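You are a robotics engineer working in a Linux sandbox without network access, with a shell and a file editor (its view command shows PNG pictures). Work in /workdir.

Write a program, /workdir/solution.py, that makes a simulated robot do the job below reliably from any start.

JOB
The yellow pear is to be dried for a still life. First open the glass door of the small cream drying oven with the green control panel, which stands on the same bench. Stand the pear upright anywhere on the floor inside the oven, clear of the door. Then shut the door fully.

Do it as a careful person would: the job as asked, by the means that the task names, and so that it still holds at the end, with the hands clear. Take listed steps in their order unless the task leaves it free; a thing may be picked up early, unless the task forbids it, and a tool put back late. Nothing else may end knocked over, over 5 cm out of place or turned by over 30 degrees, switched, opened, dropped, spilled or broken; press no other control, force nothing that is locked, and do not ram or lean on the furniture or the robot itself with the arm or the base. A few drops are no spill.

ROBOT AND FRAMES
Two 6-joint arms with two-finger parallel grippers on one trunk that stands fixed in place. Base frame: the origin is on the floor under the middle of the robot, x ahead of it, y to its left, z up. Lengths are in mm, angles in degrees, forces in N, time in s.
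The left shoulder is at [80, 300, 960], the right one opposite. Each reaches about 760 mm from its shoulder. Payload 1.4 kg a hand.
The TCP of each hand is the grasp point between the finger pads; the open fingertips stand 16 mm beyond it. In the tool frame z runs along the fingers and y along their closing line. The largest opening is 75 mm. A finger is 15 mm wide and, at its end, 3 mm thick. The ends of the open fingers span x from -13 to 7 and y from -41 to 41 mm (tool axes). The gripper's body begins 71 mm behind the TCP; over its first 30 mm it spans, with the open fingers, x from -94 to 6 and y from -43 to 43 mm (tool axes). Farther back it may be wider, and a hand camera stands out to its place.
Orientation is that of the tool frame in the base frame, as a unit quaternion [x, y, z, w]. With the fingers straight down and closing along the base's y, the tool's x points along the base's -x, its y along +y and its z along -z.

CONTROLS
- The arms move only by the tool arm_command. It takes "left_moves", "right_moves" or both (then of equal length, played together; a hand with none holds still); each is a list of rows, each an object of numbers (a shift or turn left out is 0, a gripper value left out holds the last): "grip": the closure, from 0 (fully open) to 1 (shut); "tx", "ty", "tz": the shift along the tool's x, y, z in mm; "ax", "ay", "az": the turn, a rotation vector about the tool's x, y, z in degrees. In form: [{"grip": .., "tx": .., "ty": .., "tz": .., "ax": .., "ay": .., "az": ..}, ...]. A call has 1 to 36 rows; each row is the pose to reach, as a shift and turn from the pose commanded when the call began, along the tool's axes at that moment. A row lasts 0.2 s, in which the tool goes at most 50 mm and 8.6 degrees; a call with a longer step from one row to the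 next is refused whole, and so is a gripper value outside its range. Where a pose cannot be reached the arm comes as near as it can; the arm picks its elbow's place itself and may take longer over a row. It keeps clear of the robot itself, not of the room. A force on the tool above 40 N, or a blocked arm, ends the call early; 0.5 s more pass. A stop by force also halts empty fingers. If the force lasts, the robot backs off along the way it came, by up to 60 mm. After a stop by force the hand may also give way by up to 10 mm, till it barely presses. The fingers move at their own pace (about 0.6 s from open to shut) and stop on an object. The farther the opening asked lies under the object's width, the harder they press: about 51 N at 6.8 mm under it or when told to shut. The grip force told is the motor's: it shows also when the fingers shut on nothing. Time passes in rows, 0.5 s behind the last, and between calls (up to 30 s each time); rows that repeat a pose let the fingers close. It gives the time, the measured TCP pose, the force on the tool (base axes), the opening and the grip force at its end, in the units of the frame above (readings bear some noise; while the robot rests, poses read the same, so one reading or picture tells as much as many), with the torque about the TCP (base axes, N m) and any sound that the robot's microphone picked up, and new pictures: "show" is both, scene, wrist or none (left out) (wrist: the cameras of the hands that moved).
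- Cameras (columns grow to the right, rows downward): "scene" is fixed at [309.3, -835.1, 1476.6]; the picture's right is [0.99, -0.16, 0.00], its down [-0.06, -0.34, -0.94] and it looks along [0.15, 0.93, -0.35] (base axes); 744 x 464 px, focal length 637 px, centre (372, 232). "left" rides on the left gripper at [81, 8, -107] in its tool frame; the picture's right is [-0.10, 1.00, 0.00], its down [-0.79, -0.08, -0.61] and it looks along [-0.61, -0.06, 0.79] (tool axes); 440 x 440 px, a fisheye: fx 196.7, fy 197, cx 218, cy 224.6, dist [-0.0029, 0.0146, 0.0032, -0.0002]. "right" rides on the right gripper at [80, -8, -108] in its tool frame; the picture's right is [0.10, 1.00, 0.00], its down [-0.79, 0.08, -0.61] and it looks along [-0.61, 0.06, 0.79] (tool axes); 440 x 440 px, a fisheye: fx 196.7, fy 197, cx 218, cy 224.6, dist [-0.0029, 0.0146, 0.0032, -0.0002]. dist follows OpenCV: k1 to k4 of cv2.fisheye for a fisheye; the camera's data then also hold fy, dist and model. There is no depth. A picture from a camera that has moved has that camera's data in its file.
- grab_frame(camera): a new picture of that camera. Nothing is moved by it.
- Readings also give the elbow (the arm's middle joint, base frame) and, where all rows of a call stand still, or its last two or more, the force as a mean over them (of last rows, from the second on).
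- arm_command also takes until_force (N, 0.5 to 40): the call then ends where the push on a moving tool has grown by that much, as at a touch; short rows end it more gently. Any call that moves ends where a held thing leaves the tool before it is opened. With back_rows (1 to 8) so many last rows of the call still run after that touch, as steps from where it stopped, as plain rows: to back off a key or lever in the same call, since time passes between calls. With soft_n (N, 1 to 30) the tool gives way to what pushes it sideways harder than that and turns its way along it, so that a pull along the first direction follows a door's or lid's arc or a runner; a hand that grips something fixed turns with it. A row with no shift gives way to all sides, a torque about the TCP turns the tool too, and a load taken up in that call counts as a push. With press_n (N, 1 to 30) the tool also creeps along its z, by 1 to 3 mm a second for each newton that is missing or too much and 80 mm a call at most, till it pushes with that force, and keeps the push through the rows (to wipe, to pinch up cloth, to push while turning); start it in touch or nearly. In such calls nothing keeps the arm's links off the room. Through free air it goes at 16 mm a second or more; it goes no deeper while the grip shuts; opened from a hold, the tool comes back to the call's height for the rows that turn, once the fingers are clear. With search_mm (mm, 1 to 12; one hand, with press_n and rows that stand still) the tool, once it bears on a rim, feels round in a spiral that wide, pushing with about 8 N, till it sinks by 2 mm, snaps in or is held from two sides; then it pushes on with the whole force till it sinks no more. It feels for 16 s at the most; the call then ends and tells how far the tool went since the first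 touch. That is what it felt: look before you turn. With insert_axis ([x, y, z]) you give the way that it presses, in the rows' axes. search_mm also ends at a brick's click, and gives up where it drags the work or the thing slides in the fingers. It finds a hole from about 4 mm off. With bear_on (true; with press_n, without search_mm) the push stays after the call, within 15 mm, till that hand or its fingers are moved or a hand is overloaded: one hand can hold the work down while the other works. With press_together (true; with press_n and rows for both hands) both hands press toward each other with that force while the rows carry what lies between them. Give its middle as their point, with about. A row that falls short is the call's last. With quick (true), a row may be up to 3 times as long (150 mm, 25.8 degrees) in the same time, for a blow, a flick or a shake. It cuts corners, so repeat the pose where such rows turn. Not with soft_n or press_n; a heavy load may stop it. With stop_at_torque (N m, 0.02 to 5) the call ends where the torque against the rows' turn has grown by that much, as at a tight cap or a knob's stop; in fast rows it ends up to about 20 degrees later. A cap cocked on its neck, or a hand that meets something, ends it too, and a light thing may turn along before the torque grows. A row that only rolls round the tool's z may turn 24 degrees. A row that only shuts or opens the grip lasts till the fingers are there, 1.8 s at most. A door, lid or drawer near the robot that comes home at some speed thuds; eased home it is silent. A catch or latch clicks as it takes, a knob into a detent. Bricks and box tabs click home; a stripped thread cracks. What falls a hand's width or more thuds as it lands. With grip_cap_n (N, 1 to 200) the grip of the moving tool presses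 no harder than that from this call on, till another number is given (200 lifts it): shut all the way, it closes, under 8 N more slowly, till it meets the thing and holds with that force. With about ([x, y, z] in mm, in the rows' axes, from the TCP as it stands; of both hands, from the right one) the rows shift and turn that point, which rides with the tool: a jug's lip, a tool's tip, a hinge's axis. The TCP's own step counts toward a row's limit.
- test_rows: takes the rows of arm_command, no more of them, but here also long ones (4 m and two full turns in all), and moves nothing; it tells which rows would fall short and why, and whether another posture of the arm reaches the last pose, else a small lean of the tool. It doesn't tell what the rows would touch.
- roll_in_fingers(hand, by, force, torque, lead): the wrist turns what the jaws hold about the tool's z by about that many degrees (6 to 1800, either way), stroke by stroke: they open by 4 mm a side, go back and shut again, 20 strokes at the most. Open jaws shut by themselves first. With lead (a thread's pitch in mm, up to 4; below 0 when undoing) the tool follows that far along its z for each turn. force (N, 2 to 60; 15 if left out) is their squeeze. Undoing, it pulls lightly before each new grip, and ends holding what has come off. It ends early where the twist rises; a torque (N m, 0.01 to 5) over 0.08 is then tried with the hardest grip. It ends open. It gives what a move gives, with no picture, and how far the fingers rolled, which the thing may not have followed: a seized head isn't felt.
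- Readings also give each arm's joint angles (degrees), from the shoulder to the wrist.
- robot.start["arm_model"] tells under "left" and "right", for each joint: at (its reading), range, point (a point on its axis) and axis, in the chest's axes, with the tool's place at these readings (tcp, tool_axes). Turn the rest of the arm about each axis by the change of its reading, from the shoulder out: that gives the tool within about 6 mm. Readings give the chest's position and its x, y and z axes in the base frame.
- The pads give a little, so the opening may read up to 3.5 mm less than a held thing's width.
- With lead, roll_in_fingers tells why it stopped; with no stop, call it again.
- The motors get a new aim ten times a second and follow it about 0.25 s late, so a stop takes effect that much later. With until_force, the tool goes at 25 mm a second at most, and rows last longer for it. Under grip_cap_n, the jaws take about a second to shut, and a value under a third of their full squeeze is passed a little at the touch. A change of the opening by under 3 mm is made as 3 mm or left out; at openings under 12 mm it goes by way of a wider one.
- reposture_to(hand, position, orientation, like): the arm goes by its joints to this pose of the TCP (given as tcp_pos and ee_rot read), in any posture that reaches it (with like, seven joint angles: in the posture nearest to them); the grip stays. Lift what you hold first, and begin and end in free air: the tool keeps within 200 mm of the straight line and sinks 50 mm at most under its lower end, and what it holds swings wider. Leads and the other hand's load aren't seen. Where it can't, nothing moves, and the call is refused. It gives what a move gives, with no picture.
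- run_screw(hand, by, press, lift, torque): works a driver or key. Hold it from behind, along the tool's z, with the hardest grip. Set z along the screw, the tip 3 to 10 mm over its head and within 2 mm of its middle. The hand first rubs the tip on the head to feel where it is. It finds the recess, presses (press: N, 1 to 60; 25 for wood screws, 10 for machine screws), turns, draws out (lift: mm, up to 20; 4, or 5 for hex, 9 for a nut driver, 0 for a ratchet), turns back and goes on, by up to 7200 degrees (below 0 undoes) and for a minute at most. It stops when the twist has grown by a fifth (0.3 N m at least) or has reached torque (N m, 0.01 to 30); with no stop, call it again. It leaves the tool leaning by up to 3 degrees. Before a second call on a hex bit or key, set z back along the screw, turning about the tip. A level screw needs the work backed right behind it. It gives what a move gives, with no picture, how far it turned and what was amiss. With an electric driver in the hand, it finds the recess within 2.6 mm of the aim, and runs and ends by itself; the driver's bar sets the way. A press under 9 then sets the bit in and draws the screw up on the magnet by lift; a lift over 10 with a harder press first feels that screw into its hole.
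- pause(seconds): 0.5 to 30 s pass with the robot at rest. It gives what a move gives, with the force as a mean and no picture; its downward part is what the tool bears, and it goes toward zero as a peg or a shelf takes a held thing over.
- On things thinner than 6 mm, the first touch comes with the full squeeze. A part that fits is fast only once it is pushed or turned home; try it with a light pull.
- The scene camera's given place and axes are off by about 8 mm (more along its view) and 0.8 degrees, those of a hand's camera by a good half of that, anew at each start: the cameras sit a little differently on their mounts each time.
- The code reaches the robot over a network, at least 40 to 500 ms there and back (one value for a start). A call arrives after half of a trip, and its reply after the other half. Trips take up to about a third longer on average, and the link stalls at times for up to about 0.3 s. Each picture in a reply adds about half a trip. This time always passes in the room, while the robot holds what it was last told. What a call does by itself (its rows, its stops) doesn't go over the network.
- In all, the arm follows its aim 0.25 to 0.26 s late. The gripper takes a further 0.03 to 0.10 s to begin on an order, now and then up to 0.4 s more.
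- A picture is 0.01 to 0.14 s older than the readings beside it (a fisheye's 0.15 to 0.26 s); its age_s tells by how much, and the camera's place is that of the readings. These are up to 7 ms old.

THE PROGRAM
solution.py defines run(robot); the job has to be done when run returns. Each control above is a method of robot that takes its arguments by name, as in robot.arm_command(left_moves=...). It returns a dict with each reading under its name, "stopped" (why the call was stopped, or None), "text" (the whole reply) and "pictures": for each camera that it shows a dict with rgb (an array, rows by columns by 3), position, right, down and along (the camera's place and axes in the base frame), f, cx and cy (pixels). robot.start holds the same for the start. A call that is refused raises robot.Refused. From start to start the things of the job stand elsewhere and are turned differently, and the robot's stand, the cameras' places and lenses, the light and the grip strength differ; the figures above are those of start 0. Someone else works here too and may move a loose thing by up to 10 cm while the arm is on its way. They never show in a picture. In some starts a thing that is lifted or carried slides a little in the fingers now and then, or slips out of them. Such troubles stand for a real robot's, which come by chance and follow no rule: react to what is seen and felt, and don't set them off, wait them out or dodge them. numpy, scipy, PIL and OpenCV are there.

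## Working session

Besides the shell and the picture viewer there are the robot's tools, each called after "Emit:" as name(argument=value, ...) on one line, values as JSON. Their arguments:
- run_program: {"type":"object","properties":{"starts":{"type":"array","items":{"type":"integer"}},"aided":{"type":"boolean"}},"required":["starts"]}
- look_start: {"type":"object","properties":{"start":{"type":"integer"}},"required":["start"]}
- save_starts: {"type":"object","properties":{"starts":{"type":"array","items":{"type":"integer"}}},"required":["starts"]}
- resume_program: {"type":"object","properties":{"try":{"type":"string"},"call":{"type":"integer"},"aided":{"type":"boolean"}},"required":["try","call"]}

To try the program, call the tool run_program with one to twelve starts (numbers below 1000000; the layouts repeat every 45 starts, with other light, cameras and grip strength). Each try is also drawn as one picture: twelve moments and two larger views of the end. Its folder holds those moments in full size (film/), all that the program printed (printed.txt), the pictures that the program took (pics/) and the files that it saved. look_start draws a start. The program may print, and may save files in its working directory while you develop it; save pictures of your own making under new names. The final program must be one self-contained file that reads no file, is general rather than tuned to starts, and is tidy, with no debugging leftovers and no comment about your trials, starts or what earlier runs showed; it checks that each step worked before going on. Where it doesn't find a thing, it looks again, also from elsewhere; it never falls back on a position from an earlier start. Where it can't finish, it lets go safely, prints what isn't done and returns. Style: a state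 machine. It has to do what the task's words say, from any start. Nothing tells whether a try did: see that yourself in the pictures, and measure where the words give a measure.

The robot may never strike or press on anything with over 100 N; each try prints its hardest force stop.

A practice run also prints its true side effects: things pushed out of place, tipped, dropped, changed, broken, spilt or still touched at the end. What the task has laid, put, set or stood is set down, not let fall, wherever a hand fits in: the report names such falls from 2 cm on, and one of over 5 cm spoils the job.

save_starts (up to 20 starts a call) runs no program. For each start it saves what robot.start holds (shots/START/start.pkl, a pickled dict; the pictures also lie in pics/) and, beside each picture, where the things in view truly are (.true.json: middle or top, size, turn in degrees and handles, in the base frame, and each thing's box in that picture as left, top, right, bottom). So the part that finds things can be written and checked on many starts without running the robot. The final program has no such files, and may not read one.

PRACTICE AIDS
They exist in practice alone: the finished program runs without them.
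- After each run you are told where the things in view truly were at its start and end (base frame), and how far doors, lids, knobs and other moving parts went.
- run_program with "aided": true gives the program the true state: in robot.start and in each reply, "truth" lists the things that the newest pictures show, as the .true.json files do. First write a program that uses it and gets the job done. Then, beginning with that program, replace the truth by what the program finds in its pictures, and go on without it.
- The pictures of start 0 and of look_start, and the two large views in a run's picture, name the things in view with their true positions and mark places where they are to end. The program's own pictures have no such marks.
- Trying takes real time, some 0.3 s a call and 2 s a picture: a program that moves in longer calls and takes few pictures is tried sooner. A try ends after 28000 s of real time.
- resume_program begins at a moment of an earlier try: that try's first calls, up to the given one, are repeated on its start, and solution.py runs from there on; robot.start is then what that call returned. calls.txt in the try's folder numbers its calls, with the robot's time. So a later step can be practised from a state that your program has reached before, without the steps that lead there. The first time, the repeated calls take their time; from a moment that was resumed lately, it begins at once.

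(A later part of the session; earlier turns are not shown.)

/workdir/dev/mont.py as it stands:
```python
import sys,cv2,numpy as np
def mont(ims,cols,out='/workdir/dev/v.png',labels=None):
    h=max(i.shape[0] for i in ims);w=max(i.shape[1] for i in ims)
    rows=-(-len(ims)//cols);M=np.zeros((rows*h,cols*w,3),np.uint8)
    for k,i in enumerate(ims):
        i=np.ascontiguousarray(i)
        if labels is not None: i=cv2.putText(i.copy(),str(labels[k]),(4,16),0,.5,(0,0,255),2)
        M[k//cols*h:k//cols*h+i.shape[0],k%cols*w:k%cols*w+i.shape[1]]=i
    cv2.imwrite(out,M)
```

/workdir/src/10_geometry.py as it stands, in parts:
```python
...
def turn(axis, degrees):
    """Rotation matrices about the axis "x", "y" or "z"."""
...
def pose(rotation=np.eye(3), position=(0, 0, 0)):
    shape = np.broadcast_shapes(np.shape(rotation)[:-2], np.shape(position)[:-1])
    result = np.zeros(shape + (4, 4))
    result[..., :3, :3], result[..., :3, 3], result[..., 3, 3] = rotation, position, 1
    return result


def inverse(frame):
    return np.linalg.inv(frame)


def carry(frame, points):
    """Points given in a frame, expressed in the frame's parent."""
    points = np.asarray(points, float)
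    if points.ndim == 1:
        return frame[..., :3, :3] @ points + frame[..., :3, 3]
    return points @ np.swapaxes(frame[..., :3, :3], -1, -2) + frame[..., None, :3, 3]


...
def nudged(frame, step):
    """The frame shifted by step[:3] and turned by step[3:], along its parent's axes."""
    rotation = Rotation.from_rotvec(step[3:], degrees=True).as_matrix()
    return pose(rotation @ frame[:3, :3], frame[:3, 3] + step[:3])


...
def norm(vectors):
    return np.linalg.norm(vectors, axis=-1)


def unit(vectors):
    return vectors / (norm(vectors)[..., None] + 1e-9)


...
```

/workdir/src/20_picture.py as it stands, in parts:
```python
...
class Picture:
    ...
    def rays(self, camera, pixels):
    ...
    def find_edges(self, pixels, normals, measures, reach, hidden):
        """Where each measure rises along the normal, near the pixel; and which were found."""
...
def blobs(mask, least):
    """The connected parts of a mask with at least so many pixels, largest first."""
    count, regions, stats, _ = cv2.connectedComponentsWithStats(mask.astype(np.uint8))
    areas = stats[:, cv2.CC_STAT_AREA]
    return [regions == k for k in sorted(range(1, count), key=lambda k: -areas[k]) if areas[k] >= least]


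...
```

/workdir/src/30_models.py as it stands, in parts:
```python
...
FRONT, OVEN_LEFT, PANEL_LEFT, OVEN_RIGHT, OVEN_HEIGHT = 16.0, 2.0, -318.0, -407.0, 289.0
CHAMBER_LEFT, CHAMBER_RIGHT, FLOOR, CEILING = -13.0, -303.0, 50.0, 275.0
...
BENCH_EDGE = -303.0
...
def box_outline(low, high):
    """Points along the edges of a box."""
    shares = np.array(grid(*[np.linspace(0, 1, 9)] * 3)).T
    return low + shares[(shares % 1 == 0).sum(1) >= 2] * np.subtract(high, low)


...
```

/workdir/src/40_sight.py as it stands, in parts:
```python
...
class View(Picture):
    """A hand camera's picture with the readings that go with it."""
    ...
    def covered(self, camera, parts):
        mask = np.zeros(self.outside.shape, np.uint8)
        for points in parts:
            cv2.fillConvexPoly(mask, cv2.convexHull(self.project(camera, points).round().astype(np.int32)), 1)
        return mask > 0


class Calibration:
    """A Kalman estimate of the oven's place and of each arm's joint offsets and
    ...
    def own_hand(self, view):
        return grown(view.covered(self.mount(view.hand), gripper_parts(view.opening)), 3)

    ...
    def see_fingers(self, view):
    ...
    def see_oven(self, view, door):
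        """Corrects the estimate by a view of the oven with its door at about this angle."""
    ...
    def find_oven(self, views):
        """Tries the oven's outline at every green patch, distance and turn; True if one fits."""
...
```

```bash
cd /workdir && cat src/30_models.py src/40_sight.py
```

```text
# -------------------------------------------------------- shapes of the things
# The oven's frame has its origin on the bench under the door's hinge; x points
# into the oven, y to the left and z up. All plans are made in this frame.

FRONT, OVEN_LEFT, PANEL_LEFT, OVEN_RIGHT, OVEN_HEIGHT = 16.0, 2.0, -318.0, -407.0, 289.0
CHAMBER_LEFT, CHAMBER_RIGHT, FLOOR, CEILING = -13.0, -303.0, 50.0, 275.0
DOOR_WIDTH, DOOR_THICKNESS, DOOR_BOTTOM, DOOR_TOP, DOOR_STOP = 316.0, 13.0, 52.0, 288.0, 115.0
WINDOW = (-26.0, -279.5, 78.0, 262.0)
HANDLE = np.array([-36.0, -296, 170])
PANEL_MIDDLE = np.array([FRONT, -363, 150])
BENCH_EDGE = -303.0

# Radius and height of the pear's outline, from the middle of its foot to its top.
PEAR_OUTLINE = np.array([(0, 0), (13, 0), (24, 5), (31, 16), (33, 26), (30, 42), (25.5, 53),
                         (19.5, 65), (13, 85), (4, 95), (0, 95)], float)
PEAR_RADIUS = 33.0
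PEAR_SPHERES = np.array([(0, 0, 31, 32), (0, 0, 58, 23), (0, 0, 82, 14), (0, 0, 103, 6)], float)


def door_pose(angle):
    return pose(turn("z", -np.asarray(angle, float)))


def upright_lines(x, y, low, high, rising, measure, count):
    return [((x, y, low), (x, y, high), rising * Y_AXIS, measure, count)]


def level_lines(x, left, right, z, rising, measure, count):
    return [((x, left, z), (x, right, z), rising * Z_AXIS, measure, count)]


def patch_lines(left, right, low, high, brighter, count):
    return (upright_lines(FRONT, left, low, high, -brighter, BRIGHT, count)
            + upright_lines(FRONT, right, low, high, brighter, BRIGHT, count)
            + level_lines(FRONT, left, right, low, brighter, BRIGHT, 7)
            + level_lines(FRONT, left, right, high, -brighter, BRIGHT, 7))


def oven_edges(eye, door_shut):
    """The edges of the oven's front that show from a place."""
    x, y, z = eye
    lines = (patch_lines(-333, -393, 209.5, 231, -1, 3)        # display
             + patch_lines(-330, -396, 65, 131.5, 1, 7)        # plate of the power knob
             + level_lines(FRONT, OVEN_LEFT, OVEN_RIGHT, 0.7, -1, WARM, 32)
             + upright_lines(FRONT, PANEL_LEFT, 0, FLOOR, 1, BRIGHT, 4))
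    if z < OVEN_HEIGHT:
        lines += level_lines(FRONT, PANEL_LEFT, OVEN_RIGHT, OVEN_HEIGHT, 1, BRIGHT, 8)
    if y > OVEN_RIGHT:
        lines += upright_lines(FRONT, OVEN_RIGHT, 0, OVEN_HEIGHT, -1, BRIGHT, 20)
    else:
        lines += [((FRONT, OVEN_RIGHT, 0.7), (300, OVEN_RIGHT, 0.7), -Z_AXIS, WARM, 12)]
    if y < OVEN_LEFT:
        lines += upright_lines(FRONT, OVEN_LEFT, 0, FLOOR, 1, WARM, 4)
    if door_shut and y > -300:
        lines += upright_lines(0, -DOOR_WIDTH, DOOR_BOTTOM, DOOR_TOP, 1, BRIGHT, 16)
    else:
        lines += upright_lines(FRONT, PANEL_LEFT, FLOOR, OVEN_HEIGHT, 1, BRIGHT, 16)
    if door_shut:
        left, right, low, high = WINDOW
        lines += (level_lines(0, 0, -DOOR_WIDTH, DOOR_BOTTOM, 1, BRIGHT, 20)
                  + level_lines(0, left, right, high, 1, BRIGHT, 16)
                  + level_lines(DOOR_THICKNESS * (z > low), left, right, low, -1, BRIGHT, 16)
                  + upright_lines(DOOR_THICKNESS * (y < left), left, low, high, 1, BRIGHT, 12)
                  + upright_lines(DOOR_THICKNESS * (y > right), right, low, high, -1, BRIGHT, 12))
    return Edges(lines)


def finger_edges(hand):
    """The outline of the open fingers as their own camera sees it, in the tool frame."""
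    outlines = [(-1, [(-3.2, 37.5, 15.8), (-20.1, 37.5, -1.5), (-35, 37.5, -25.2), (-48.7, 37.5, -45.7)]),
                (1, [(7, 40, 10.4), (7, 45.3, -18.7), (7, 52.8, -38), (7, 62.3, -53.9)]),
                (1, [(-0.5, -37.5, 14.7), (-17.6, -37.5, -1), (-29, -37.5, -19.8), (-38.3, -37.5, -35.6)]),
                (-1, [(7, -40.5, 10.3), (7, -45.3, -14.5), (7, -54.1, -35.4), (7, -60.2, -52), (7, -60.3, -65.6)])]
    flip = np.array([1, MIRROR[hand], 1])
    return Edges([(a * flip, b * flip, rising * flip * Y_AXIS, BRIGHT, 5)
                  for rising, corners in outlines for a, b in zip(corners, corners[1:])])


def box_outline(low, high):
    """Points along the edges of a box."""
    shares = np.array(grid(*[np.linspace(0, 1, 9)] * 3)).T
    return low + shares[(shares % 1 == 0).sum(1) >= 2] * np.subtract(high, low)


def gripper_parts(opening):
    """Points whose hulls cover the fingers and the gripper's body, in the tool frame."""
    finger = np.array([(7, 0, 16), (7, 3.5, 16), (-6, 0, 16), (-20, 0, -2), (-55, 0, -55),
                       (7, 0, -60), (7, 25, -54), (7, 25, -68)]) + opening / 2 * Y_AXIS
    return [finger, finger * [1, -1, 1], box_outline((-94, -55, -101), (6, 55, -62)),
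            box_outline((-74, -28, -230), (-14, 28, -100))]


# -------------------------------------------------- finding the oven and hands

def tool_reading(reply, hand):
    """The joint angles and the tool's base-frame pose, as the motors tell them."""
    rotation = Rotation.from_quat(reply[hand + "_ee_rot"]).as_matrix()
    return np.delete(reply[hand + "_joint angles"], 2), pose(rotation, reply[hand + "_tcp_pos"])


class View(Picture):
    """A hand camera's picture with the readings that go with it."""

    def __init__(self, reply, hand):
        super().__init__(reply["pictures"][hand])
        self.hand, self.reading = hand, tool_reading(reply, hand)
        self.opening = reply[hand + "_gripper_width"]

    def covered(self, camera, parts):
        mask = np.zeros(self.outside.shape, np.uint8)
        for points in parts:
            cv2.fillConvexPoly(mask, cv2.convexHull(self.project(camera, points).round().astype(np.int32)), 1)
        return mask > 0


class Calibration:
    """A Kalman estimate of the oven's place and of each arm's joint offsets and
    camera mount, corrected by the edges of the oven and of the fingers."""

    OVEN = slice(0, 4)
    JOINTS = {"left": slice(4, 10), "right": slice(16, 22)}
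    MOUNT = {"left": slice(10, 16), "right": slice(22, 28)}
    SLACK = np.diag([0.7, 0.7, 0.7, 0.15, 0.15, 0.15]) ** 2

    def __init__(self, start):
        arm = [0.5, 0.7, 0.7, 2.5, 2.0, 2.5] + [4.5, 3.0, 5.0, 0.5, 0.5, 0.5]
        self.state, self.covariance = np.zeros(28), np.diag([80, 80, 80, 10] + 2 * arm) ** 2
        views = [View(start, hand) for hand in MIRROR]
        self.given_mount = {view.hand: inverse(view.reading[1]) @ view.given_pose for view in views}
        self.last_joints = {view.hand: view.reading[0] for view in views}

    def oven(self, state=None):
        *position, yaw = (self.state if state is None else state)[self.OVEN]
        return pose(turn("z", yaw), position)

    def offsets(self, hand):
        return self.state[self.JOINTS[hand]]

    def mount(self, hand, state=None):
        return nudged(self.given_mount[hand], (self.state if state is None else state)[self.MOUNT[hand]])

    def tool(self, hand, reading, state=None):
        """The tool's true pose in the oven's frame."""
        joints, as_read = reading
        offsets = (self.state if state is None else state)[self.JOINTS[hand]]
        return (inverse(self.oven(state)) @ forward(hand, joints + offsets)
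                @ inverse(forward(hand, joints)) @ as_read)

    def camera(self, view, state=None):
        return self.tool(view.hand, view.reading, state) @ self.mount(view.hand, state)

    def own_hand(self, view):
        return grown(view.covered(self.mount(view.hand), gripper_parts(view.opening)), 3)

    def correct(self, predict, picture, edges, hidden, guesses, least):
        """Fits the edges from each guess and takes the best fit into the estimate, if it is sound."""
        camera = predict(self.state)
        slope = np.array([difference(predict(self.state + 0.01 * e), camera) for e in np.eye(28)]).T / 0.01
        spread = slope @ self.covariance @ slope.T + self.SLACK
        step, information, agreeing, share = max(
            (edges.fit(picture, camera, spread, hidden, guess) for guess in guesses), key=lambda fit: fit[2])
        gain = self.covariance @ slope.T @ np.linalg.inv(spread)
        if agreeing < least or share < 0.55 or step @ np.linalg.solve(spread, step) > 60:
            return False
        remaining = np.linalg.inv(np.linalg.inv(spread) + information)
        self.state = self.state + gain @ step
        self.covariance = self.covariance - gain @ (spread - remaining) @ gain.T
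        return True

    def see_fingers(self, view):
        edges, mount = finger_edges(view.hand), self.mount(view.hand)
        slopes = view.slopes(2, view.outside)
        shifts = np.array(grid(*[np.arange(-16, 17, 2)] * 2)).T
        guesses = []
        for depth in (-12, -4, 4, 12):
            step = np.r_[mount[:3, 2] * depth, 0, 0, 0]
            shift = shifts[edges.agreement(view, nudged(mount, step), slopes, shifts).mean(1).argmax()]
            guesses.append(step - np.r_[mount[:3, :2] @ shift * 0.6, 0, 0, 0])
        return self.correct(lambda state: self.mount(view.hand, state), view, edges, view.outside, guesses, 40)

    def see_oven(self, view, door):
        """Corrects the estimate by a view of the oven with its door at about this angle."""
        travel = abs(view.reading[0] - self.last_joints[view.hand])
        self.last_joints[view.hand] = view.reading[0]
        index = np.arange(28)[self.JOINTS[view.hand]]
        self.covariance[index, index] += (0.05 + 0.004 * travel) ** 2
        camera = self.camera(view)
        hidden = view.outside | self.own_hand(view) | grown(view.pear_coloured, 3)
        if door > 0:
            leaf = box_outline((HANDLE[0], -DOOR_WIDTH, DOOR_BOTTOM), (DOOR_THICKNESS, 0, DOOR_TOP))
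            hidden |= view.covered(camera, [carry(door_pose(door), leaf)])
        edges, slopes = oven_edges(camera[:3, 3], door == 0), view.slopes(2, hidden)
        unsure = np.sqrt(self.covariance[index, index].max()) > 1.2
        guesses = [np.zeros(6)]
        if unsure:
            steps = np.c_[np.zeros((1183, 3)), np.array(grid(np.arange(-6, 7, 2), *[np.linspace(-9, 9, 13)] * 2)).T]
            merits = [edges.agreement(view, nudged(camera, step), slopes, np.zeros((1, 2))).mean() for step in steps]
            guesses += list(steps[np.argsort(merits)[-3:]])
        return self.correct(lambda state: self.camera(view, state), view, edges, hidden, guesses, 40)

    def find_oven(self, views):
        """Tries the oven's outline at every green patch, distance and turn; True if one fits."""
        shifts, trials = np.array(grid(*[np.arange(-12, 13, 2)] * 2)).T, []
        for view in views:
            camera = self.oven() @ self.camera(view)
            hidden = view.outside | self.own_hand(view)
            slopes = view.slopes(2, hidden)
            for blob in blobs(cv2.morphologyEx((view.panel_coloured & ~hidden).view(np.uint8),
                                               cv2.MORPH_CLOSE, np.ones((7, 7))), 150)[:3]:
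                middle = np.argwhere(blob).mean(0)[::-1]
                for distance, slant in zip(*grid(np.geomspace(300, 1100, 16), np.arange(-60, 61, 10))):
                    def place(pixel):
                        ray = view.rays(camera, pixel)
                        yaw = bearing(ray) + slant
                        return np.r_[camera[:3, 3] + distance * ray - turn("z", yaw) @ PANEL_MIDDLE, yaw]

                    eye = inverse(self.oven(place(middle))) @ camera
                    merit = oven_edges(eye[:3, 3], True).agreement(view, eye, slopes, shifts).mean(1)
                    trials.append((merit.max(), place(middle + shifts[merit.argmax()]), view))
        for merit, place, view in sorted(trials, key=lambda trial: -trial[0])[:6]:
            self.state[self.OVEN] = place
            if merit > 0.25 and self.see_oven(view, 0):
                return True
        return False
```

```bash
cd /workdir && cat dev/lib.py dev/kin0.py dev/e2.py dev/pearfit.py dev/t1.py
```

```text
import glob,pickle,sys,time
for f in sorted(glob.glob('/workdir/src/[1-8]*.py')): exec(compile(open(f).read(),f,'exec'))
np.set_printoptions(precision=1,suppress=True,linewidth=170)
sys.path.insert(0,'/workdir/dev')
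from mont import mont
def show(pic,camera,pts,z=1,col=(0,255,0),im=None,flip=True):
    if im is None: im=cv2.resize(pic.rgb[...,::-1].clip(0,255).astype(np.uint8),None,fx=z,fy=z,interpolation=cv2.INTER_CUBIC)
    elif flip: im=im[::-1,::-1].copy()
    for u in pic.project(camera,np.asarray(pts,float)): cv2.circle(im,tuple(((u+.5)*z-.5).round().astype(int).clip(-9999,9999).tolist()),1 if z>1 else 0,col,-1)
    return im[::-1,::-1].copy() if flip else im
import math, pickle, time
import numpy as np, cv2
from scipy.spatial.transform import Rotation
SIDE={'left':-1.0,'right':1.0}
def rot(axis,deg):
    c,s=math.cos(math.radians(deg)),math.sin(math.radians(deg))
    i,j={'x':(1,2),'y':(2,0),'z':(0,1)}[axis]
    R=np.eye(3);R[i,i]=R[j,j]=c;R[i,j]=-s;R[j,i]=s
    return R
def pose(R,p):
    T=np.eye(4);T[:3,:3]=R;T[:3,3]=p;return T
def aim(yaw,pitch,roll=0): return rot('z',yaw)@rot('y',90+pitch)@rot('z',roll)
def fk(hand,q):
    s=SIDE[hand]
    R=rot('z',s*q[0]);p=np.array([60,-300*s,960.])+R@[20,0,0]
    R=R@rot('y',q[1]);p=p+R@[0,0,264]
    R=R@rot('y',q[2]);p=p+R@[-60,0,245]
    R=R@rot('y',q[3]);p=p+R@[0,0,74]
    R=R@rot('x',s*(q[4]-90))@rot('z',s*q[5])
    return pose(R,p+R@[44,0,166.3])
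def ik(hand,T):
    s=SIDE[hand];R=T[:3,:3]
    W=T[:3,3]-R@[44,0,166.3]-[60,-300*s,960.]
    psi=math.degrees(math.atan2(W[1],W[0]))
    L=rot('z',-psi)@R
    z=L[:,2]
    phi=math.degrees(math.atan2(z[0],z[2]))
    if phi<-60: phi+=360
    b=-math.degrees(math.asin(np.clip(z[1],-1,1)))
    M=rot('x',-b)@rot('y',-phi)@L
    c=math.degrees(math.atan2(M[1,0],M[0,0]))
    r=math.hypot(W[0],W[1])-20-74*math.sin(math.radians(phi));h=W[2]-74*math.cos(math.radians(phi))
    d=math.hypot(r,h);l2=math.hypot(60,245)
    ce=(d*d-264**2-l2**2)/(2*264*l2)
    if abs(ce)>1: return None
    e=math.acos(ce)
    q2=math.degrees(math.atan2(r,h)-math.atan2(l2*math.sin(e),264+l2*math.cos(e)))
    q4=math.degrees(e+math.atan2(60,245))
    return np.array([s*psi,q2,q4,phi-q2-q4,90+s*b,s*c])
def meas(r,h): return pose(Rotation.from_quat(r[h+'_ee_rot']).as_matrix(),r[h+'_tcp_pos'])
def jq(r,h): return np.delete(np.array(r[h+'_joint angles']),2)
class Ex:
    def __init__(s,robot):
        s.robot=robot;s.r=robot.start;s.cmd={h:meas(s.r,h) for h in SIDE};s.log=[]
    def rows(s,h,Ts,grip=None):
        inv=np.linalg.inv(s.cmd[h]);out=[]
        for T in Ts:
            D=inv@T;v=Rotation.from_matrix(D[:3,:3]).as_rotvec(degrees=True)
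            row=dict(zip(('tx','ty','tz','ax','ay','az'),map(float,(*D[:3,3],*v))))
            if grip is not None: row['grip']=grip
            out.append(row)
        return out
    def send(s,h,Ts,grip=None,show=None,tag='',**kw):
        for i in range(0,len(Ts),36):
            part=Ts[i:i+36];last=i+36>=len(Ts)
            k=dict(kw)
            if show and last:k['show']=show
            s.r=s.robot.arm_command(**{h+'_moves':s.rows(h,part,grip)},**k)
            s.cmd[h]=part[-1]
            m=meas(s.r,h);D=Rotation.from_matrix(m[:3,:3]@part[-1][:3,:3].T).as_rotvec(degrees=True)
            print(tag,h,'t',s.r['clock'],'err',(m[:3,3]-part[-1][:3,3]).round(1),D.round(1),'q',jq(s.r,h),'F',s.r[h+'_ft_force'],'w',s.r[h+'_gripper_width'],s.r[h+'_gripper_force'],s.r['stopped'])
            s.log.append(dict(tag=tag,hand=h,cmd=part[-1],r=dict(s.r)))
            if s.r['stopped']:
                print(s.r['text']);s.cmd[h]=m;break
        return s.r
    def line(s,h,T,step=30,astep=6,start=None):
        A=s.cmd[h] if start is None else start;v=Rotation.from_matrix(T[:3,:3]@A[:3,:3].T).as_rotvec()
        n=max(1,math.ceil(np.linalg.norm(T[:3,3]-A[:3,3])/step),math.ceil(np.degrees(np.linalg.norm(v))/astep))
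        return [pose(Rotation.from_rotvec(v*k/n).as_matrix()@A[:3,:3],A[:3,3]+(T[:3,3]-A[:3,3])*k/n) for k in range(1,n+1)]
    def go(s,h,p,yaw,pitch,roll=0,step=30,hold=1,**kw):
        T=pose(aim(yaw,pitch,roll),p)
        return s.send(h,s.line(h,T,step)+[T]*hold,**kw)
    def save(s,name='log.pkl'): pickle.dump(s.log,open(name,'wb'))
def run(robot):
    e=Ex(robot)
    k=dict(hold=3,show='wrist')
    e.go('left',(300,300,1000),0,75,tag='up')
    e.go('right',(300,-300,1000),0,75,tag='up')
    e.go('left',(370,280,1130),-10,40,tag='l0',**k)
    e.go('left',(470,300,1150),-5,20,tag='l1',**k)
    e.go('left',(600,330,1130),-15,15,tag='l2',**k)
    e.go('left',(620,220,1100),-10,10,tag='l3',**k)
    e.go('left',(620,120,1120),-30,10,tag='l4',**k)
    e.go('left',(600,20,1140),-10,15,tag='l5',**k)
    e.go('left',(560,-50,1130),-25,20,20,tag='l6',**k)
    e.go('left',(480,50,1200),0,30,-20,tag='l7',**k)
    e.go('left',(400,120,1120),-45,35,tag='l8',**k)
    e.go('right',(370,-280,1130),10,40,tag='r0',**k)
    e.go('right',(400,-100,1130),70,35,tag='g0',**k)
    e.go('left',(430,90,1120),0,30,tag='l9',**k)
    e.go('right',(400,-60,1130),75,35,tag='g1',**k)
    e.go('left',(430,110,1120),0,30,80,tag='l10',**k)
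    e.go('right',(400,-60,1130),75,35,tag='g2',**k)
    e.go('left',(430,110,1120),0,30,80,grip=1,tag='l11',**k)
    e.go('right',(400,-60,1130),75,35,tag='g3',**k)
    e.go('left',(370,280,1130),-10,40,tag='l0',**k)
    e.go('right',(480,-120,1150),20,20,tag='r1',**k)
    e.go('right',(610,-130,1100),20,15,tag='r2',**k)
    e.go('right',(600,-30,1130),30,10,tag='r3',**k)
    e.go('right',(560,50,1140),10,15,tag='r4',**k)
    e.go('right',(600,-220,1100),30,20,tag='r5',**k)
    e.save()
import pickle,sys
for f in ('10_geometry','20_picture'): exec(open(f'/workdir/src/{f}.py').read())
np.set_printoptions(precision=1,suppress=True,linewidth=170)
from mont import mont
import trk
P,V=pickle.load(open('ba2.pkl','rb'))
pos={'005_start19':(471,-109),'005_start23':(429,-93),'005_start32':(462,-101),'0':(546,50)}
for l in pickle.load(open('/workdir/runs/004_start0/log.pkl','rb')):
    p=l['r'].get('pictures',{}).get(l['hand'])
    if p is not None: V.append(dict(run='0',tag=l['tag'],p=p,C=trk.track(p,pose(position=[-684,-278,-880])@trk.campose(p),P)[0]))
def outline(pic,blob,hidden):
    c=max(cv2.findContours(blob.astype(np.uint8),cv2.RETR_EXTERNAL,cv2.CHAIN_APPROX_NONE)[0],key=len)[:,0].astype(float)
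    t=unit(np.roll(c,-3,0)-np.roll(c,3,0));n=t[:,::-1]*[1,-1]
    k=slice(None,None,max(1,len(c)//80))
    q,ok=pic.find_edges(c[k],n[k],np.full(len(c[k]),YELLOW),2,hidden);return q[ok],ok.mean()
def gap(prof,o,r):
    t=((np.array([0,0,45])-o)*r).sum(1)[:,None]+np.arange(-44,45,4.)
    X=o+r[:,None]*t[...,None];Q=np.stack([norm(X[...,:2]),X[...,2]],-1)
    a,e=prof[:-1],np.diff(prof,axis=0);w=Q[...,None,:]-a
    d=norm(w-e*((w*e).sum(-1)/(e*e).sum(-1)).clip(0,1)[...,None]).min(-1)
    ins=Q[...,0]<np.interp(Q[...,1],prof[1:-1,1],prof[1:-1,0],left=-1,right=-1)
    return np.where(ins,-d,d).min(1)
D=[];ims=[]
for v in V:
    pic=Picture(v['p']);c=np.r_[np.subtract(pos[v['run']],(684,278)),0];u=pic.project(v['C'],c+[0,0,35])
    B=[b for b in blobs(pic.pear_coloured,80) if lookup(b,u[None],False)[0]]
    if not B or B[0].sum()<700: continue
    q,fr=outline(pic,B[0],pic.outside)
    if fr<.7: continue
    D.append((v['C'][:3,3]-c,pic.rays(v['C'],q)))
    im=pic.rgb[...,::-1].astype(np.uint8).copy();im[q[:,1].round().astype(int),q[:,0].round().astype(int)]=(0,0,255)
    x,y=u.astype(int).clip(60,380);ims.append(im[y-60:y+60,x-60:x+60][::-1,::-1])
Z=[0,4,10,17,24,32,42,52,62,72,84,94.]
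def prof(x): z=Z[:-1]+[x[-1]];return np.array([(0,0),*zip(x[:-1],z),(0,x[-1])])
x0=[14,22,28,31.5,33,32.5,30,26,21,16,13,4,95]
f=lambda x:np.concatenate([gap(prof(x[:13]),o+x[13+3*i:16+3*i],r) for i,(o,r) in enumerate(D)]+[x[13:]/1.,(x[:13]-x0)/5])
r=least_squares(f,np.r_[x0,np.zeros(3*len(D))],loss='soft_l1',f_scale=.5,diff_step=None,max_nfev=12)
print(len(D),prof(r.x[:13]).T,np.median(abs(r.fun)));print(r.x[13:].reshape(-1,3).mean(0),r.x[13:].reshape(-1,3).std(0))
mont(ims,12)
from lib import *
ims=[]
for s in (19,23,32):
    st=pickle.load(open(f'../shots/{s}/start.pkl','rb'));L=pickle.load(open(f'../runs/005_start{s}/log.pkl','rb'))
    c=Calibration(st)
    print([c.see_fingers(View(st,h)) for h in MIRROR],c.state[10:16],c.state[22:])
    V=[View(l['r'],l['hand']) for l in L if l['hand'] in l['r'].get('pictures',{}) and l['tag'] not in ('g0','g1','g2','g3','l10','l11')]
    V=[V[9]]+V[:9]+V[10:]
    t=time.time();print(c.find_oven(V[:2]),c.state[:4],time.time()-t)
    for v in V:
        a=c.camera(v);t=time.time();ok=c.see_oven(v,0);b=c.camera(v)
        if s==23:print(v.hand,ok,difference(b,a),c.state[:4],round(time.time()-t,2))
        elif not ok:print('fail')
        if s==19 and len(ims)<6:
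            im=show(v,b,oven_edges(b[:3,3],True).points);m=c.own_hand(v)[::-1,::-1];im[m&~cv2.erode(m.astype(np.uint8),np.ones((3,3))).astype(bool)]=(0,0,255);im[v.panel_coloured[::-1,::-1]]//=2;ims.append(im)
    print(c.state)
mont(ims[:3],3)
```

View /workdir/start0/pics/000_scene.png

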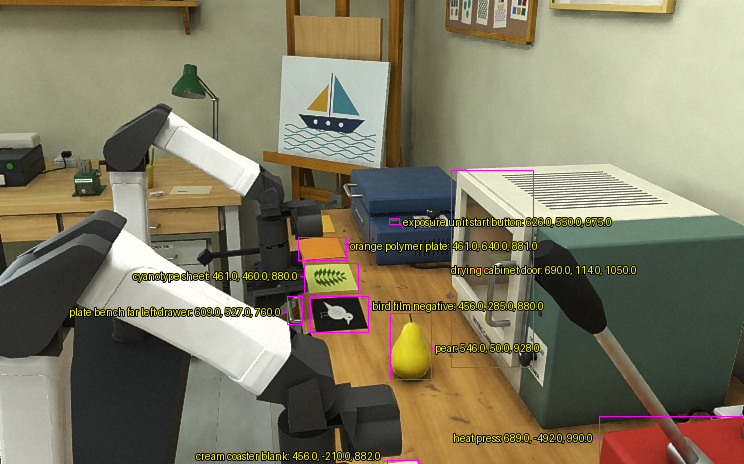

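```bash
cd /workdir && cat dev/mont.py dev/summ.py; ls shots/0 shots/0/pics; cat shots/0/pics/*scene.true.json | head -c 3500; ls runs/005_start19 runs/005_start19/film
```

```text
import sys,cv2,numpy as np
def mont(ims,cols,out='/workdir/dev/v.png',labels=None):
    h=max(i.shape[0] for i in ims);w=max(i.shape[1] for i in ims)
    rows=-(-len(ims)//cols);M=np.zeros((rows*h,cols*w,3),np.uint8)
    for k,i in enumerate(ims):
        i=np.ascontiguousarray(i)
        if labels is not None: i=cv2.putText(i.copy(),str(labels[k]),(4,16),0,.5,(0,0,255),2)
        M[k//cols*h:k//cols*h+i.shape[0],k%cols*w:k%cols*w+i.shape[1]]=i
    cv2.imwrite(out,M)
import pickle,json,numpy as np,cv2,glob
for s in range(45):
    st=pickle.load(open(f'shots/{s}/start.pkl','rb'))
    T={}
    for c in ['scene','left','right']:
        for t in json.load(open(f'shots/{s}/pics/000_{c}.true.json'))['things']: T.setdefault(t['name'],t)
    d=T.get('drying cabinet door');p=T.get('pear')
    sc=st['pictures']['scene']
    h=np.array(d['handles'][0]);pv=np.array(d['pivot']);c=np.array(d['centre'])
    v=c-pv
    a=np.arctan2(v[0],-v[1])-np.radians(2.095)
    R=np.array([[np.cos(a),-np.sin(a)],[np.sin(a),np.cos(a)]])
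    pl=R.T@(np.array(p['centre'][:2])-pv[:2])
    print(s,'piv',d['pivot'][:2],'ang %.1f'%np.degrees(a),'| pear',p['centre'][:2],'local',pl.round(),'r %.0f'%np.linalg.norm(pl),'| cam',sc['position'].round(),sc['f'], st['left_tcp_pos'],st['right_tcp_pos'])
ims=[cv2.cvtColor(pickle.load(open(f'shots/{s}/start.pkl','rb'))['pictures']['scene']['rgb'],cv2.COLOR_RGB2BGR) for s in range(45)]
ims+=ims[:3]
for k in range(0,48,12):
    g=[cv2.putText(cv2.resize(i,(496,310),interpolation=cv2.INTER_AREA),str(k+j),(10,30),0,1,(0,0,255),2) for j,i in enumerate(ims[k:k+12])]
    cv2.imwrite(f'dev/m{k}.png',np.vstack([np.hstack(g[i:i+3]) for i in (0,3,6,9)]))
shots/0:
pics
start.pkl

shots/0/pics:
000_left.json
000_left.png
000_left.true.json
000_right.json
000_right.png
000_right.true.json
000_scene.json
000_scene.png
000_scene.true.json
{"time_s": 0.0, "things": [{"name": "drying cabinet door", "centre": [690.0, 114.0, 1050.0], "handles": [[649.0, -18.0, 1050.0]], "moves": "turns", "axis": [0.0, 0.0, -1.0], "pivot": [684.0, 278.0, 880.0], "now": 0.0, "shut_open": [0.0, 115.0], "box": [451, 170, 533, 367]}, {"name": "pear", "centre": [546.0, 50.0, 928.0], "size": [66.0, 66.0, 97.0], "yaw": 142.0, "tilt": 0, "foot_top_z": [880.0, 977.0], "box": [390, 313, 431, 379]}, {"name": "hare transfer film", "centre": [451.0, -325.0, 880.0], "size": [95.0, 95.0, 1.0], "yaw": -90.0, "tilt": 0, "foot_top_z": [880.0, 881.0]}, {"name": "bird film negative", "centre": [456.0, 285.0, 880.0], "size": [140.0, 100.0, 1.0], "yaw": -91.0, "tilt": 0, "foot_top_z": [880.0, 881.0], "box": [310, 296, 368, 332]}, {"name": "cream coaster blank", "centre": [456.0, -210.0, 882.0], "size": [95.0, 95.0, 4.0], "yaw": -90.0, "tilt": 0, "foot_top_z": [880.0, 884.0], "box": [387, 460, 418, 464]}, {"name": "boat transfer film",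 "centre": [451.0, -435.0, 880.0], "size": [95.0, 95.0, 1.0], "yaw": -90.0, "tilt": 0, "foot_top_z": [880.0, 881.0]}, {"name": "cyanotype sheet", "centre": [461.0, 460.0, 880.0], "size": [148.0, 105.0, 1.0], "yaw": -90.0, "tilt": 0, "foot_top_z": [880.0, 881.0], "box": [304, 263, 358, 293]}, {"name": "white coaster blank", "centre": [478.0, -548.0, 882.0], "size": [95.0, 95.0, 4.0], "yaw": 0.0, "tilt": 0, "foot_top_z": [880.0, 884.0]}, {"name": "plate bench left drawer", "centre": [609.0, -158.0, 760.0], "handles": [[374.0, -157.0, 772.0]], "moves": "slides", "axis": [-1.0, 0.0, 0.0], "now": 0.0, "shut_open": [0.0, 360.0]}, {"name": "orange polymer plate", "centre": [461.0, 640.0, 881.0], "size": [140.0, 100.0, 2.0], "yaw": -88.0, "tilt": 0, "foot_top_z": [880.0, 882.0], "box": [298, 237, 346, 260]}, {"name": "heat press die", "centre": [656.0, -450.0, 964.0], "moves": "slides", "axis": [0.0, 0.0, -1.0], "now": 0.0, "shut_open": [0.0, 24.0]}, {"name": "heat press power switch", "centre": [576.0, -588.0, 920.0], "handles": [[573.0, -588.0, 920.0]], "moves": "turns", "axis": [1.0, 0.0, 0.0], "pivot": [591.0, -588.0, 920.0], "now": 0.0, "shut_open": [0.0, 90.0]}, {"name": "screen squeegee", "centre": [458.0, -670.0, 891.0], "size": [150.0, 22.0, 85.0], "yaw": -90.0, "tilt": 90, "foot_top_z": [880.0, 902.0]}, {"name": "plate bench far left drawer", "centre": [609.0, 527.0, 760.0], "handles": [[374.0, 528.0, 772.0]], "moves": "slides", "axis": [-1.0, 0.0, 0.0], "now": 0.0, "shut_open": [0.0, 360.0], "box": [287, 296, 302, 324]}, {"name": "exposure unit start button", "centre": [626.0, 550.0, 975.0], "handles": [[626.0, 550.0, 979.0]], "moves": "slides", "axis": [0.0, 0.0, -1.0], "now": -0.0, "shut_open": [0.0, 4.0], "box": [389, 218, 399, 224]}, {"name": "heat press", "centre":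 [689.0, -492.0, 990.0], "size": [275.0, 221.0, 220.0], "yaw": -90.0, "tilt": 0, "foot_top_z": [880.0, 1100.0], "box": [599, 416, 744, 464]}]}runs/005_start19:
calls.txt
film
film.png
log.pkl
pics
printed.txt
solution.py

runs/005_start19/film:
00_0s.png
01_6s.png
02_12s.png
03_19s.png
04_25s.png
05_32s.png
06_32s.png
07_40s.png
08_49s.png
09_55s.png
10_62s.png
11_62s.png
```

```bash
cd /workdir && python - <<'EOF'
import re
p='src/30_models.py';s=open(p).read()
a=s.index("# Radius and height of the pear's outline");b=s.index("def door_pose")
s=s[:a]+'''# The pear's frame has its origin in the belly and z toward the stem. The outline
# gives radius and height, from the middle of the foot to the top.
BELLY = 30.0
PEAR_OUTLINE = np.array([(0, 0), (13, 0), (24, 5), (31, 16), (33, 26), (30, 42), (25.5, 53),
                         (19.5, 65), (13, 85), (4, 95), (0, 95)]) - [0, BELLY]
PEAR_RADIUS = 33.0
PEAR_SPHERES = np.array([(0, 0, 1, 31), (0, 0, 28, 23), (0, 0, 52, 14), (0, 0, 73, 6)], float)
PEAR_SKIN = np.concatenate([np.insert(PEAR_OUTLINE, 1, 0, 1) @ turn("z", spin) for spin in range(0, 360, 20)])


'''+s[b:]
s=s.replace("box_outline((-94, -55, -101), (6, 55, -62))","box_outline((-94, -50, -101), (6, 50, -69))")
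open(p,'w').write(s)
EOF
cat > src/45_pear.py <<'EOF'


# ---------------------------------------------------------- finding the pear

def lean(pear):
    return np.degrees(np.arccos(pear[2, 2].clip(-1, 1)))


def in_oven(point):
    return FRONT < point[0] < CHAMBER_BACK and CHAMBER_RIGHT < point[1] < CHAMBER_LEFT


def pear_gaps(eye, rays):
    """By how much each ray passes the pear, all in the pear's frame; negative where it cuts it."""
    lengths = ((15 * Z_AXIS - eye) * rays).sum(1)[:, None] + np.arange(-48, 49, 4.0)
    points = eye + rays[:, None] * lengths[..., None]
    flat = np.stack([norm(points[..., :2]), points[..., 2]], -1)
    offsets, sides = flat[..., None, :] - PEAR_OUTLINE[:-1], np.diff(PEAR_OUTLINE, axis=0)
    shares = ((offsets * sides).sum(-1) / (sides ** 2).sum(-1)).clip(0, 1)
    distances = norm(offsets - sides * shares[..., None]).min(-1)
    inside = flat[..., 0] < np.interp(flat[..., 1], *PEAR_OUTLINE[1:-1, ::-1].T, left=-1, right=-1)
    return np.where(inside, -distances, distances).min(1)


class YellowPatch:
    """A pear-coloured part of a view, to whose outline poses of the pear are fitted."""

    def __init__(self, view, camera, blob, hidden):
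        self.view, self.camera, self.blob, self.hidden = view, camera, blob, hidden
        self.eye = camera[:3, 3]
        self.middle = view.rays(camera, np.argwhere(blob).mean(0)[::-1])
        contours = cv2.findContours(blob.view(np.uint8), cv2.RETR_EXTERNAL, cv2.CHAIN_APPROX_NONE)[0]
        contour = max(contours, key=len)[:, 0].astype(float)
        inward = unit(np.roll(contour, -3, 0) - np.roll(contour, 3, 0))[:, ::-1] * [1, -1]
        some = slice(None, None, 1 + len(contour) // 70)
        pixels, found = view.find_edges(contour[some], inward[some], np.full(len(contour[some]), YELLOW), 3, hidden)
        self.rays = view.rays(camera, pixels[found])

    def fit(self, guess, slack):
        """The pose near the guess that fits best, and its merit from 0 to 1."""
        noise = 0.3 + 0.5 * norm(guess[:3, 3] - self.eye) / self.view.focal[0]

        def misses(step):
            pear = nudged(guess, step)
            gaps = pear_gaps(carry(inverse(pear), self.eye), self.rays @ pear[:3, :3])
            return np.r_[np.arcsinh(gaps / noise), step / slack]

        result = least_squares(misses, np.zeros(6), method="lm", x_scale=np.minimum(slack, 5), max_nfev=120)
        pear = nudged(guess, result.x)
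        shape = self.view.covered(self.camera, [carry(pear, PEAR_SKIN)])
        overlap = (shape & self.blob & ~self.hidden).sum() / max(((shape | self.blob) & ~self.hidden).sum(), 1)
        return pear, overlap * np.exp(-0.5 * result.cost / len(self.rays))

    def resting_fits(self):
        """Fits of a pear that stands or lies on the bench or on the oven's floor."""
        fits = []
        size = np.sqrt(self.blob.sum()) / self.view.focal[0]
        for level in (0, FLOOR):
            distance = (level + BELLY + 8 - self.eye[2]) / self.middle[2]
            if self.middle[2] > -0.2:
                distance = 68 / size
            spot = self.eye + distance * self.middle
            if not 35 < distance * size < 110 or abs(spot[2] - level - BELLY) > 45:
                continue
            fits.append(self.fit(pose(position=[*spot[:2], level + BELLY]), np.array([60, 60, 3, 0.5, 0.5, 0.5])))
            if fits[-1][1] < 0.75:
                for heading in range(0, 360, 45):
                    lying = turn("z", heading) @ turn("y", 90)
                    guess = pose(lying, [*(spot - 10 * lying[:, 2])[:2], level + PEAR_RADIUS])
                    fits.append(self.fit(guess, np.array([60, 60, 3, 12, 12, 40])))
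        return [(pear, merit) for pear, merit in fits
                if pear[0, 3] > BENCH_EDGE - 10 and in_oven(pear[:3, 3]) == (pear[2, 3] > FLOOR + 5)]


def yellow_patches(calibration, view):
    camera, hidden = calibration.camera(view), view.outside | calibration.own_hand(view)
    mask = cv2.morphologyEx(view.pear_coloured.view(np.uint8), cv2.MORPH_OPEN, np.ones((3, 3)))
    patches = [YellowPatch(view, camera, blob, hidden) for blob in blobs(mask, 100)[:4]]
    return [patch for patch in patches if len(patch.rays) >= 15]


def see_resting_pear(calibration, view):
    """The pose of the pear where it rests, or None if the view doesn't show it."""
    fits = [fit for patch in yellow_patches(calibration, view) for fit in patch.resting_fits()]
    pear, merit = max(fits, key=lambda fit: fit[1], default=(None, 0))
    return pear if merit > 0.55 else None


def see_held_pear(calibration, view, expected):
    """The pose of the pear between the fingers, or None if it isn't there."""
    fits = [patch.fit(expected, np.array([6, 6, 6, 4, 4, 4])) for patch in yellow_patches(calibration, view)[:2]]
    pear, merit = max(fits, key=lambda fit: fit[1], default=(None, 0))
    return pear if merit > 0.5 else None
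EOF
sed -i 's/^CHAMBER_LEFT, CHAMBER_RIGHT, FLOOR, CEILING = .*/CHAMBER_LEFT, CHAMBER_RIGHT, CHAMBER_BACK, FLOOR, CEILING = -13.0, -303.0, 270.0, 50.0, 275.0/' src/30_models.py
cat > dev/t2.py <<'EOF'
from lib import *
pos={19:(471,-109),23:(429,-93),32:(462,-101)}
for s in (19,23,32):
    st=pickle.load(open(f'../shots/{s}/start.pkl','rb'));L=pickle.load(open(f'../runs/005_start{s}/log.pkl','rb'))
    c=Calibration(st)
    [c.see_fingers(View(st,h)) for h in MIRROR]
    V=[View(l['r'],l['hand']) for l in L if l['hand'] in l['r'].get('pictures',{}) and l['tag'] not in ('g0','g1','g2','g3','l10','l11')]
    V=[V[9]]+V[:9]+V[10:]
    c.find_oven(V[:2])
    for v in V:
        c.see_oven(v,0);t=time.time()
        fits=[f for p in yellow_patches(c,v) for f in p.resting_fits()]
        fits.sort(key=lambda f:-f[1])
        tr=np.r_[np.subtract(pos[s],(684,278)),30]
        print(s,v.hand,len(fits),round(time.time()-t,2),'d',int(norm(c.camera(v)[:3,3]-tr)),[(str(f[0][:3,3]-tr),int(lean(f[0])),round(float(f[1]),2)) for f in fits[:2]])
EOF
cd dev && python t2.py
```

```text
19 right 2 2.06 d 388 [('[-3.8  1.8  3.3]', 0, 0.9), ('[-11.5  -5.   11.6]', 0, 0.36)]
19 left 1 2.47 d 534 [('[-1.1 -5.4 -0.6]', 0, 0.82)]
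19 left 0 0.0 d 492 []
19 left 0 0.0 d 505 []
19 left 0 0.0 d 385 []
19 left 0 0.0 d 339 []
19 left 0 0.0 d 245 []
19 left 0 0.0 d 240 []
19 left 0 0.0 d 334 []
19 left 2 3.91 d 423 [('[-2.1 -4.4  2.3]', 0, 0.86), ('[-9.9 13.  14.6]', 0, 0.28)]
19 left 1 1.5 d 339 [('[-2.3 -1.3  2.1]', 0, 0.92)]
19 left 1 2.01 d 532 [('[-1.8 -3.7  1.1]', 0, 0.84)]
19 right 0 0.0 d 246 []
19 right 0 0.0 d 160 []
19 right 0 0.0 d 168 []
19 right 0 0.0 d 231 []
19 right 0 0.0 d 239 []
23 right 2 2.46 d 370 [('[-4.5  4.1  4.9]', 0, 0.89), ('[-9.6 -1.9 11.3]', 0, 0.39)]
23 left 1 2.31 d 514 [('[-2.1 -4.6  1.3]', 0, 0.83)]
23 left 0 0.0 d 484 []
23 left 0 0.0 d 504 []
23 left 0 0.0 d 387 []
23 left 0 0.0 d 344 []
23 left 0 0.0 d 245 []
23 left 0 0.0 d 241 []
23 left 0 0.0 d 323 []
23 left 2 3.49 d 402 [('[-3.  -2.9  2.5]', 0, 0.87), ('[-7.8  9.3 11.6]', 0, 0.31)]
23 left 1 1.59 d 315 [('[-0.7 -2.6  1.6]', 0, 0.86)]
23 left 1 2.82 d 513 [('[-2.  -3.8  1.2]', 0, 0.85)]
23 right 0 0.0 d 228 []
23 right 0 0.0 d 179 []
23 right 0 0.0 d 175 []
23 right 0 0.0 d 210 []
23 right 0 0.0 d 261 []
32 right 2 3.8 d 395 [('[-3.1  1.8  3.4]', 0, 0.89), ('[-11.8  -6.2  12.9]', 0, 0.34)]
32 left 1 1.91 d 532 [('[ 3.6 -9.7  1.3]', 0, 0.79)]
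32 left 0 0.0 d 494 []
32 left 0 0.0 d 506 []
32 left 0 0.0 d 386 []
32 left 0 0.0 d 337 []
32 left 0 0.0 d 241 []
32 left 0 0.0 d 243 []
32 left 0 0.0 d 329 []
32 left 1 2.34 d 419 [('[-2.6 -4.3  2.1]', 0, 0.83)]
32 left 1 1.44 d 334 [('[-2.4 -1.   3. ]', 0, 0.88)]
32 left 1 2.07 d 532 [('[-0.9 -4.7  1.7]', 0, 0.76)]
32 right 0 0.0 d 244 []
32 right 0 0.0 d 159 []
32 right 0 0.0 d 155 []
32 right 0 0.0 d 216 []
32 right 0 0.0 d 249 []
```

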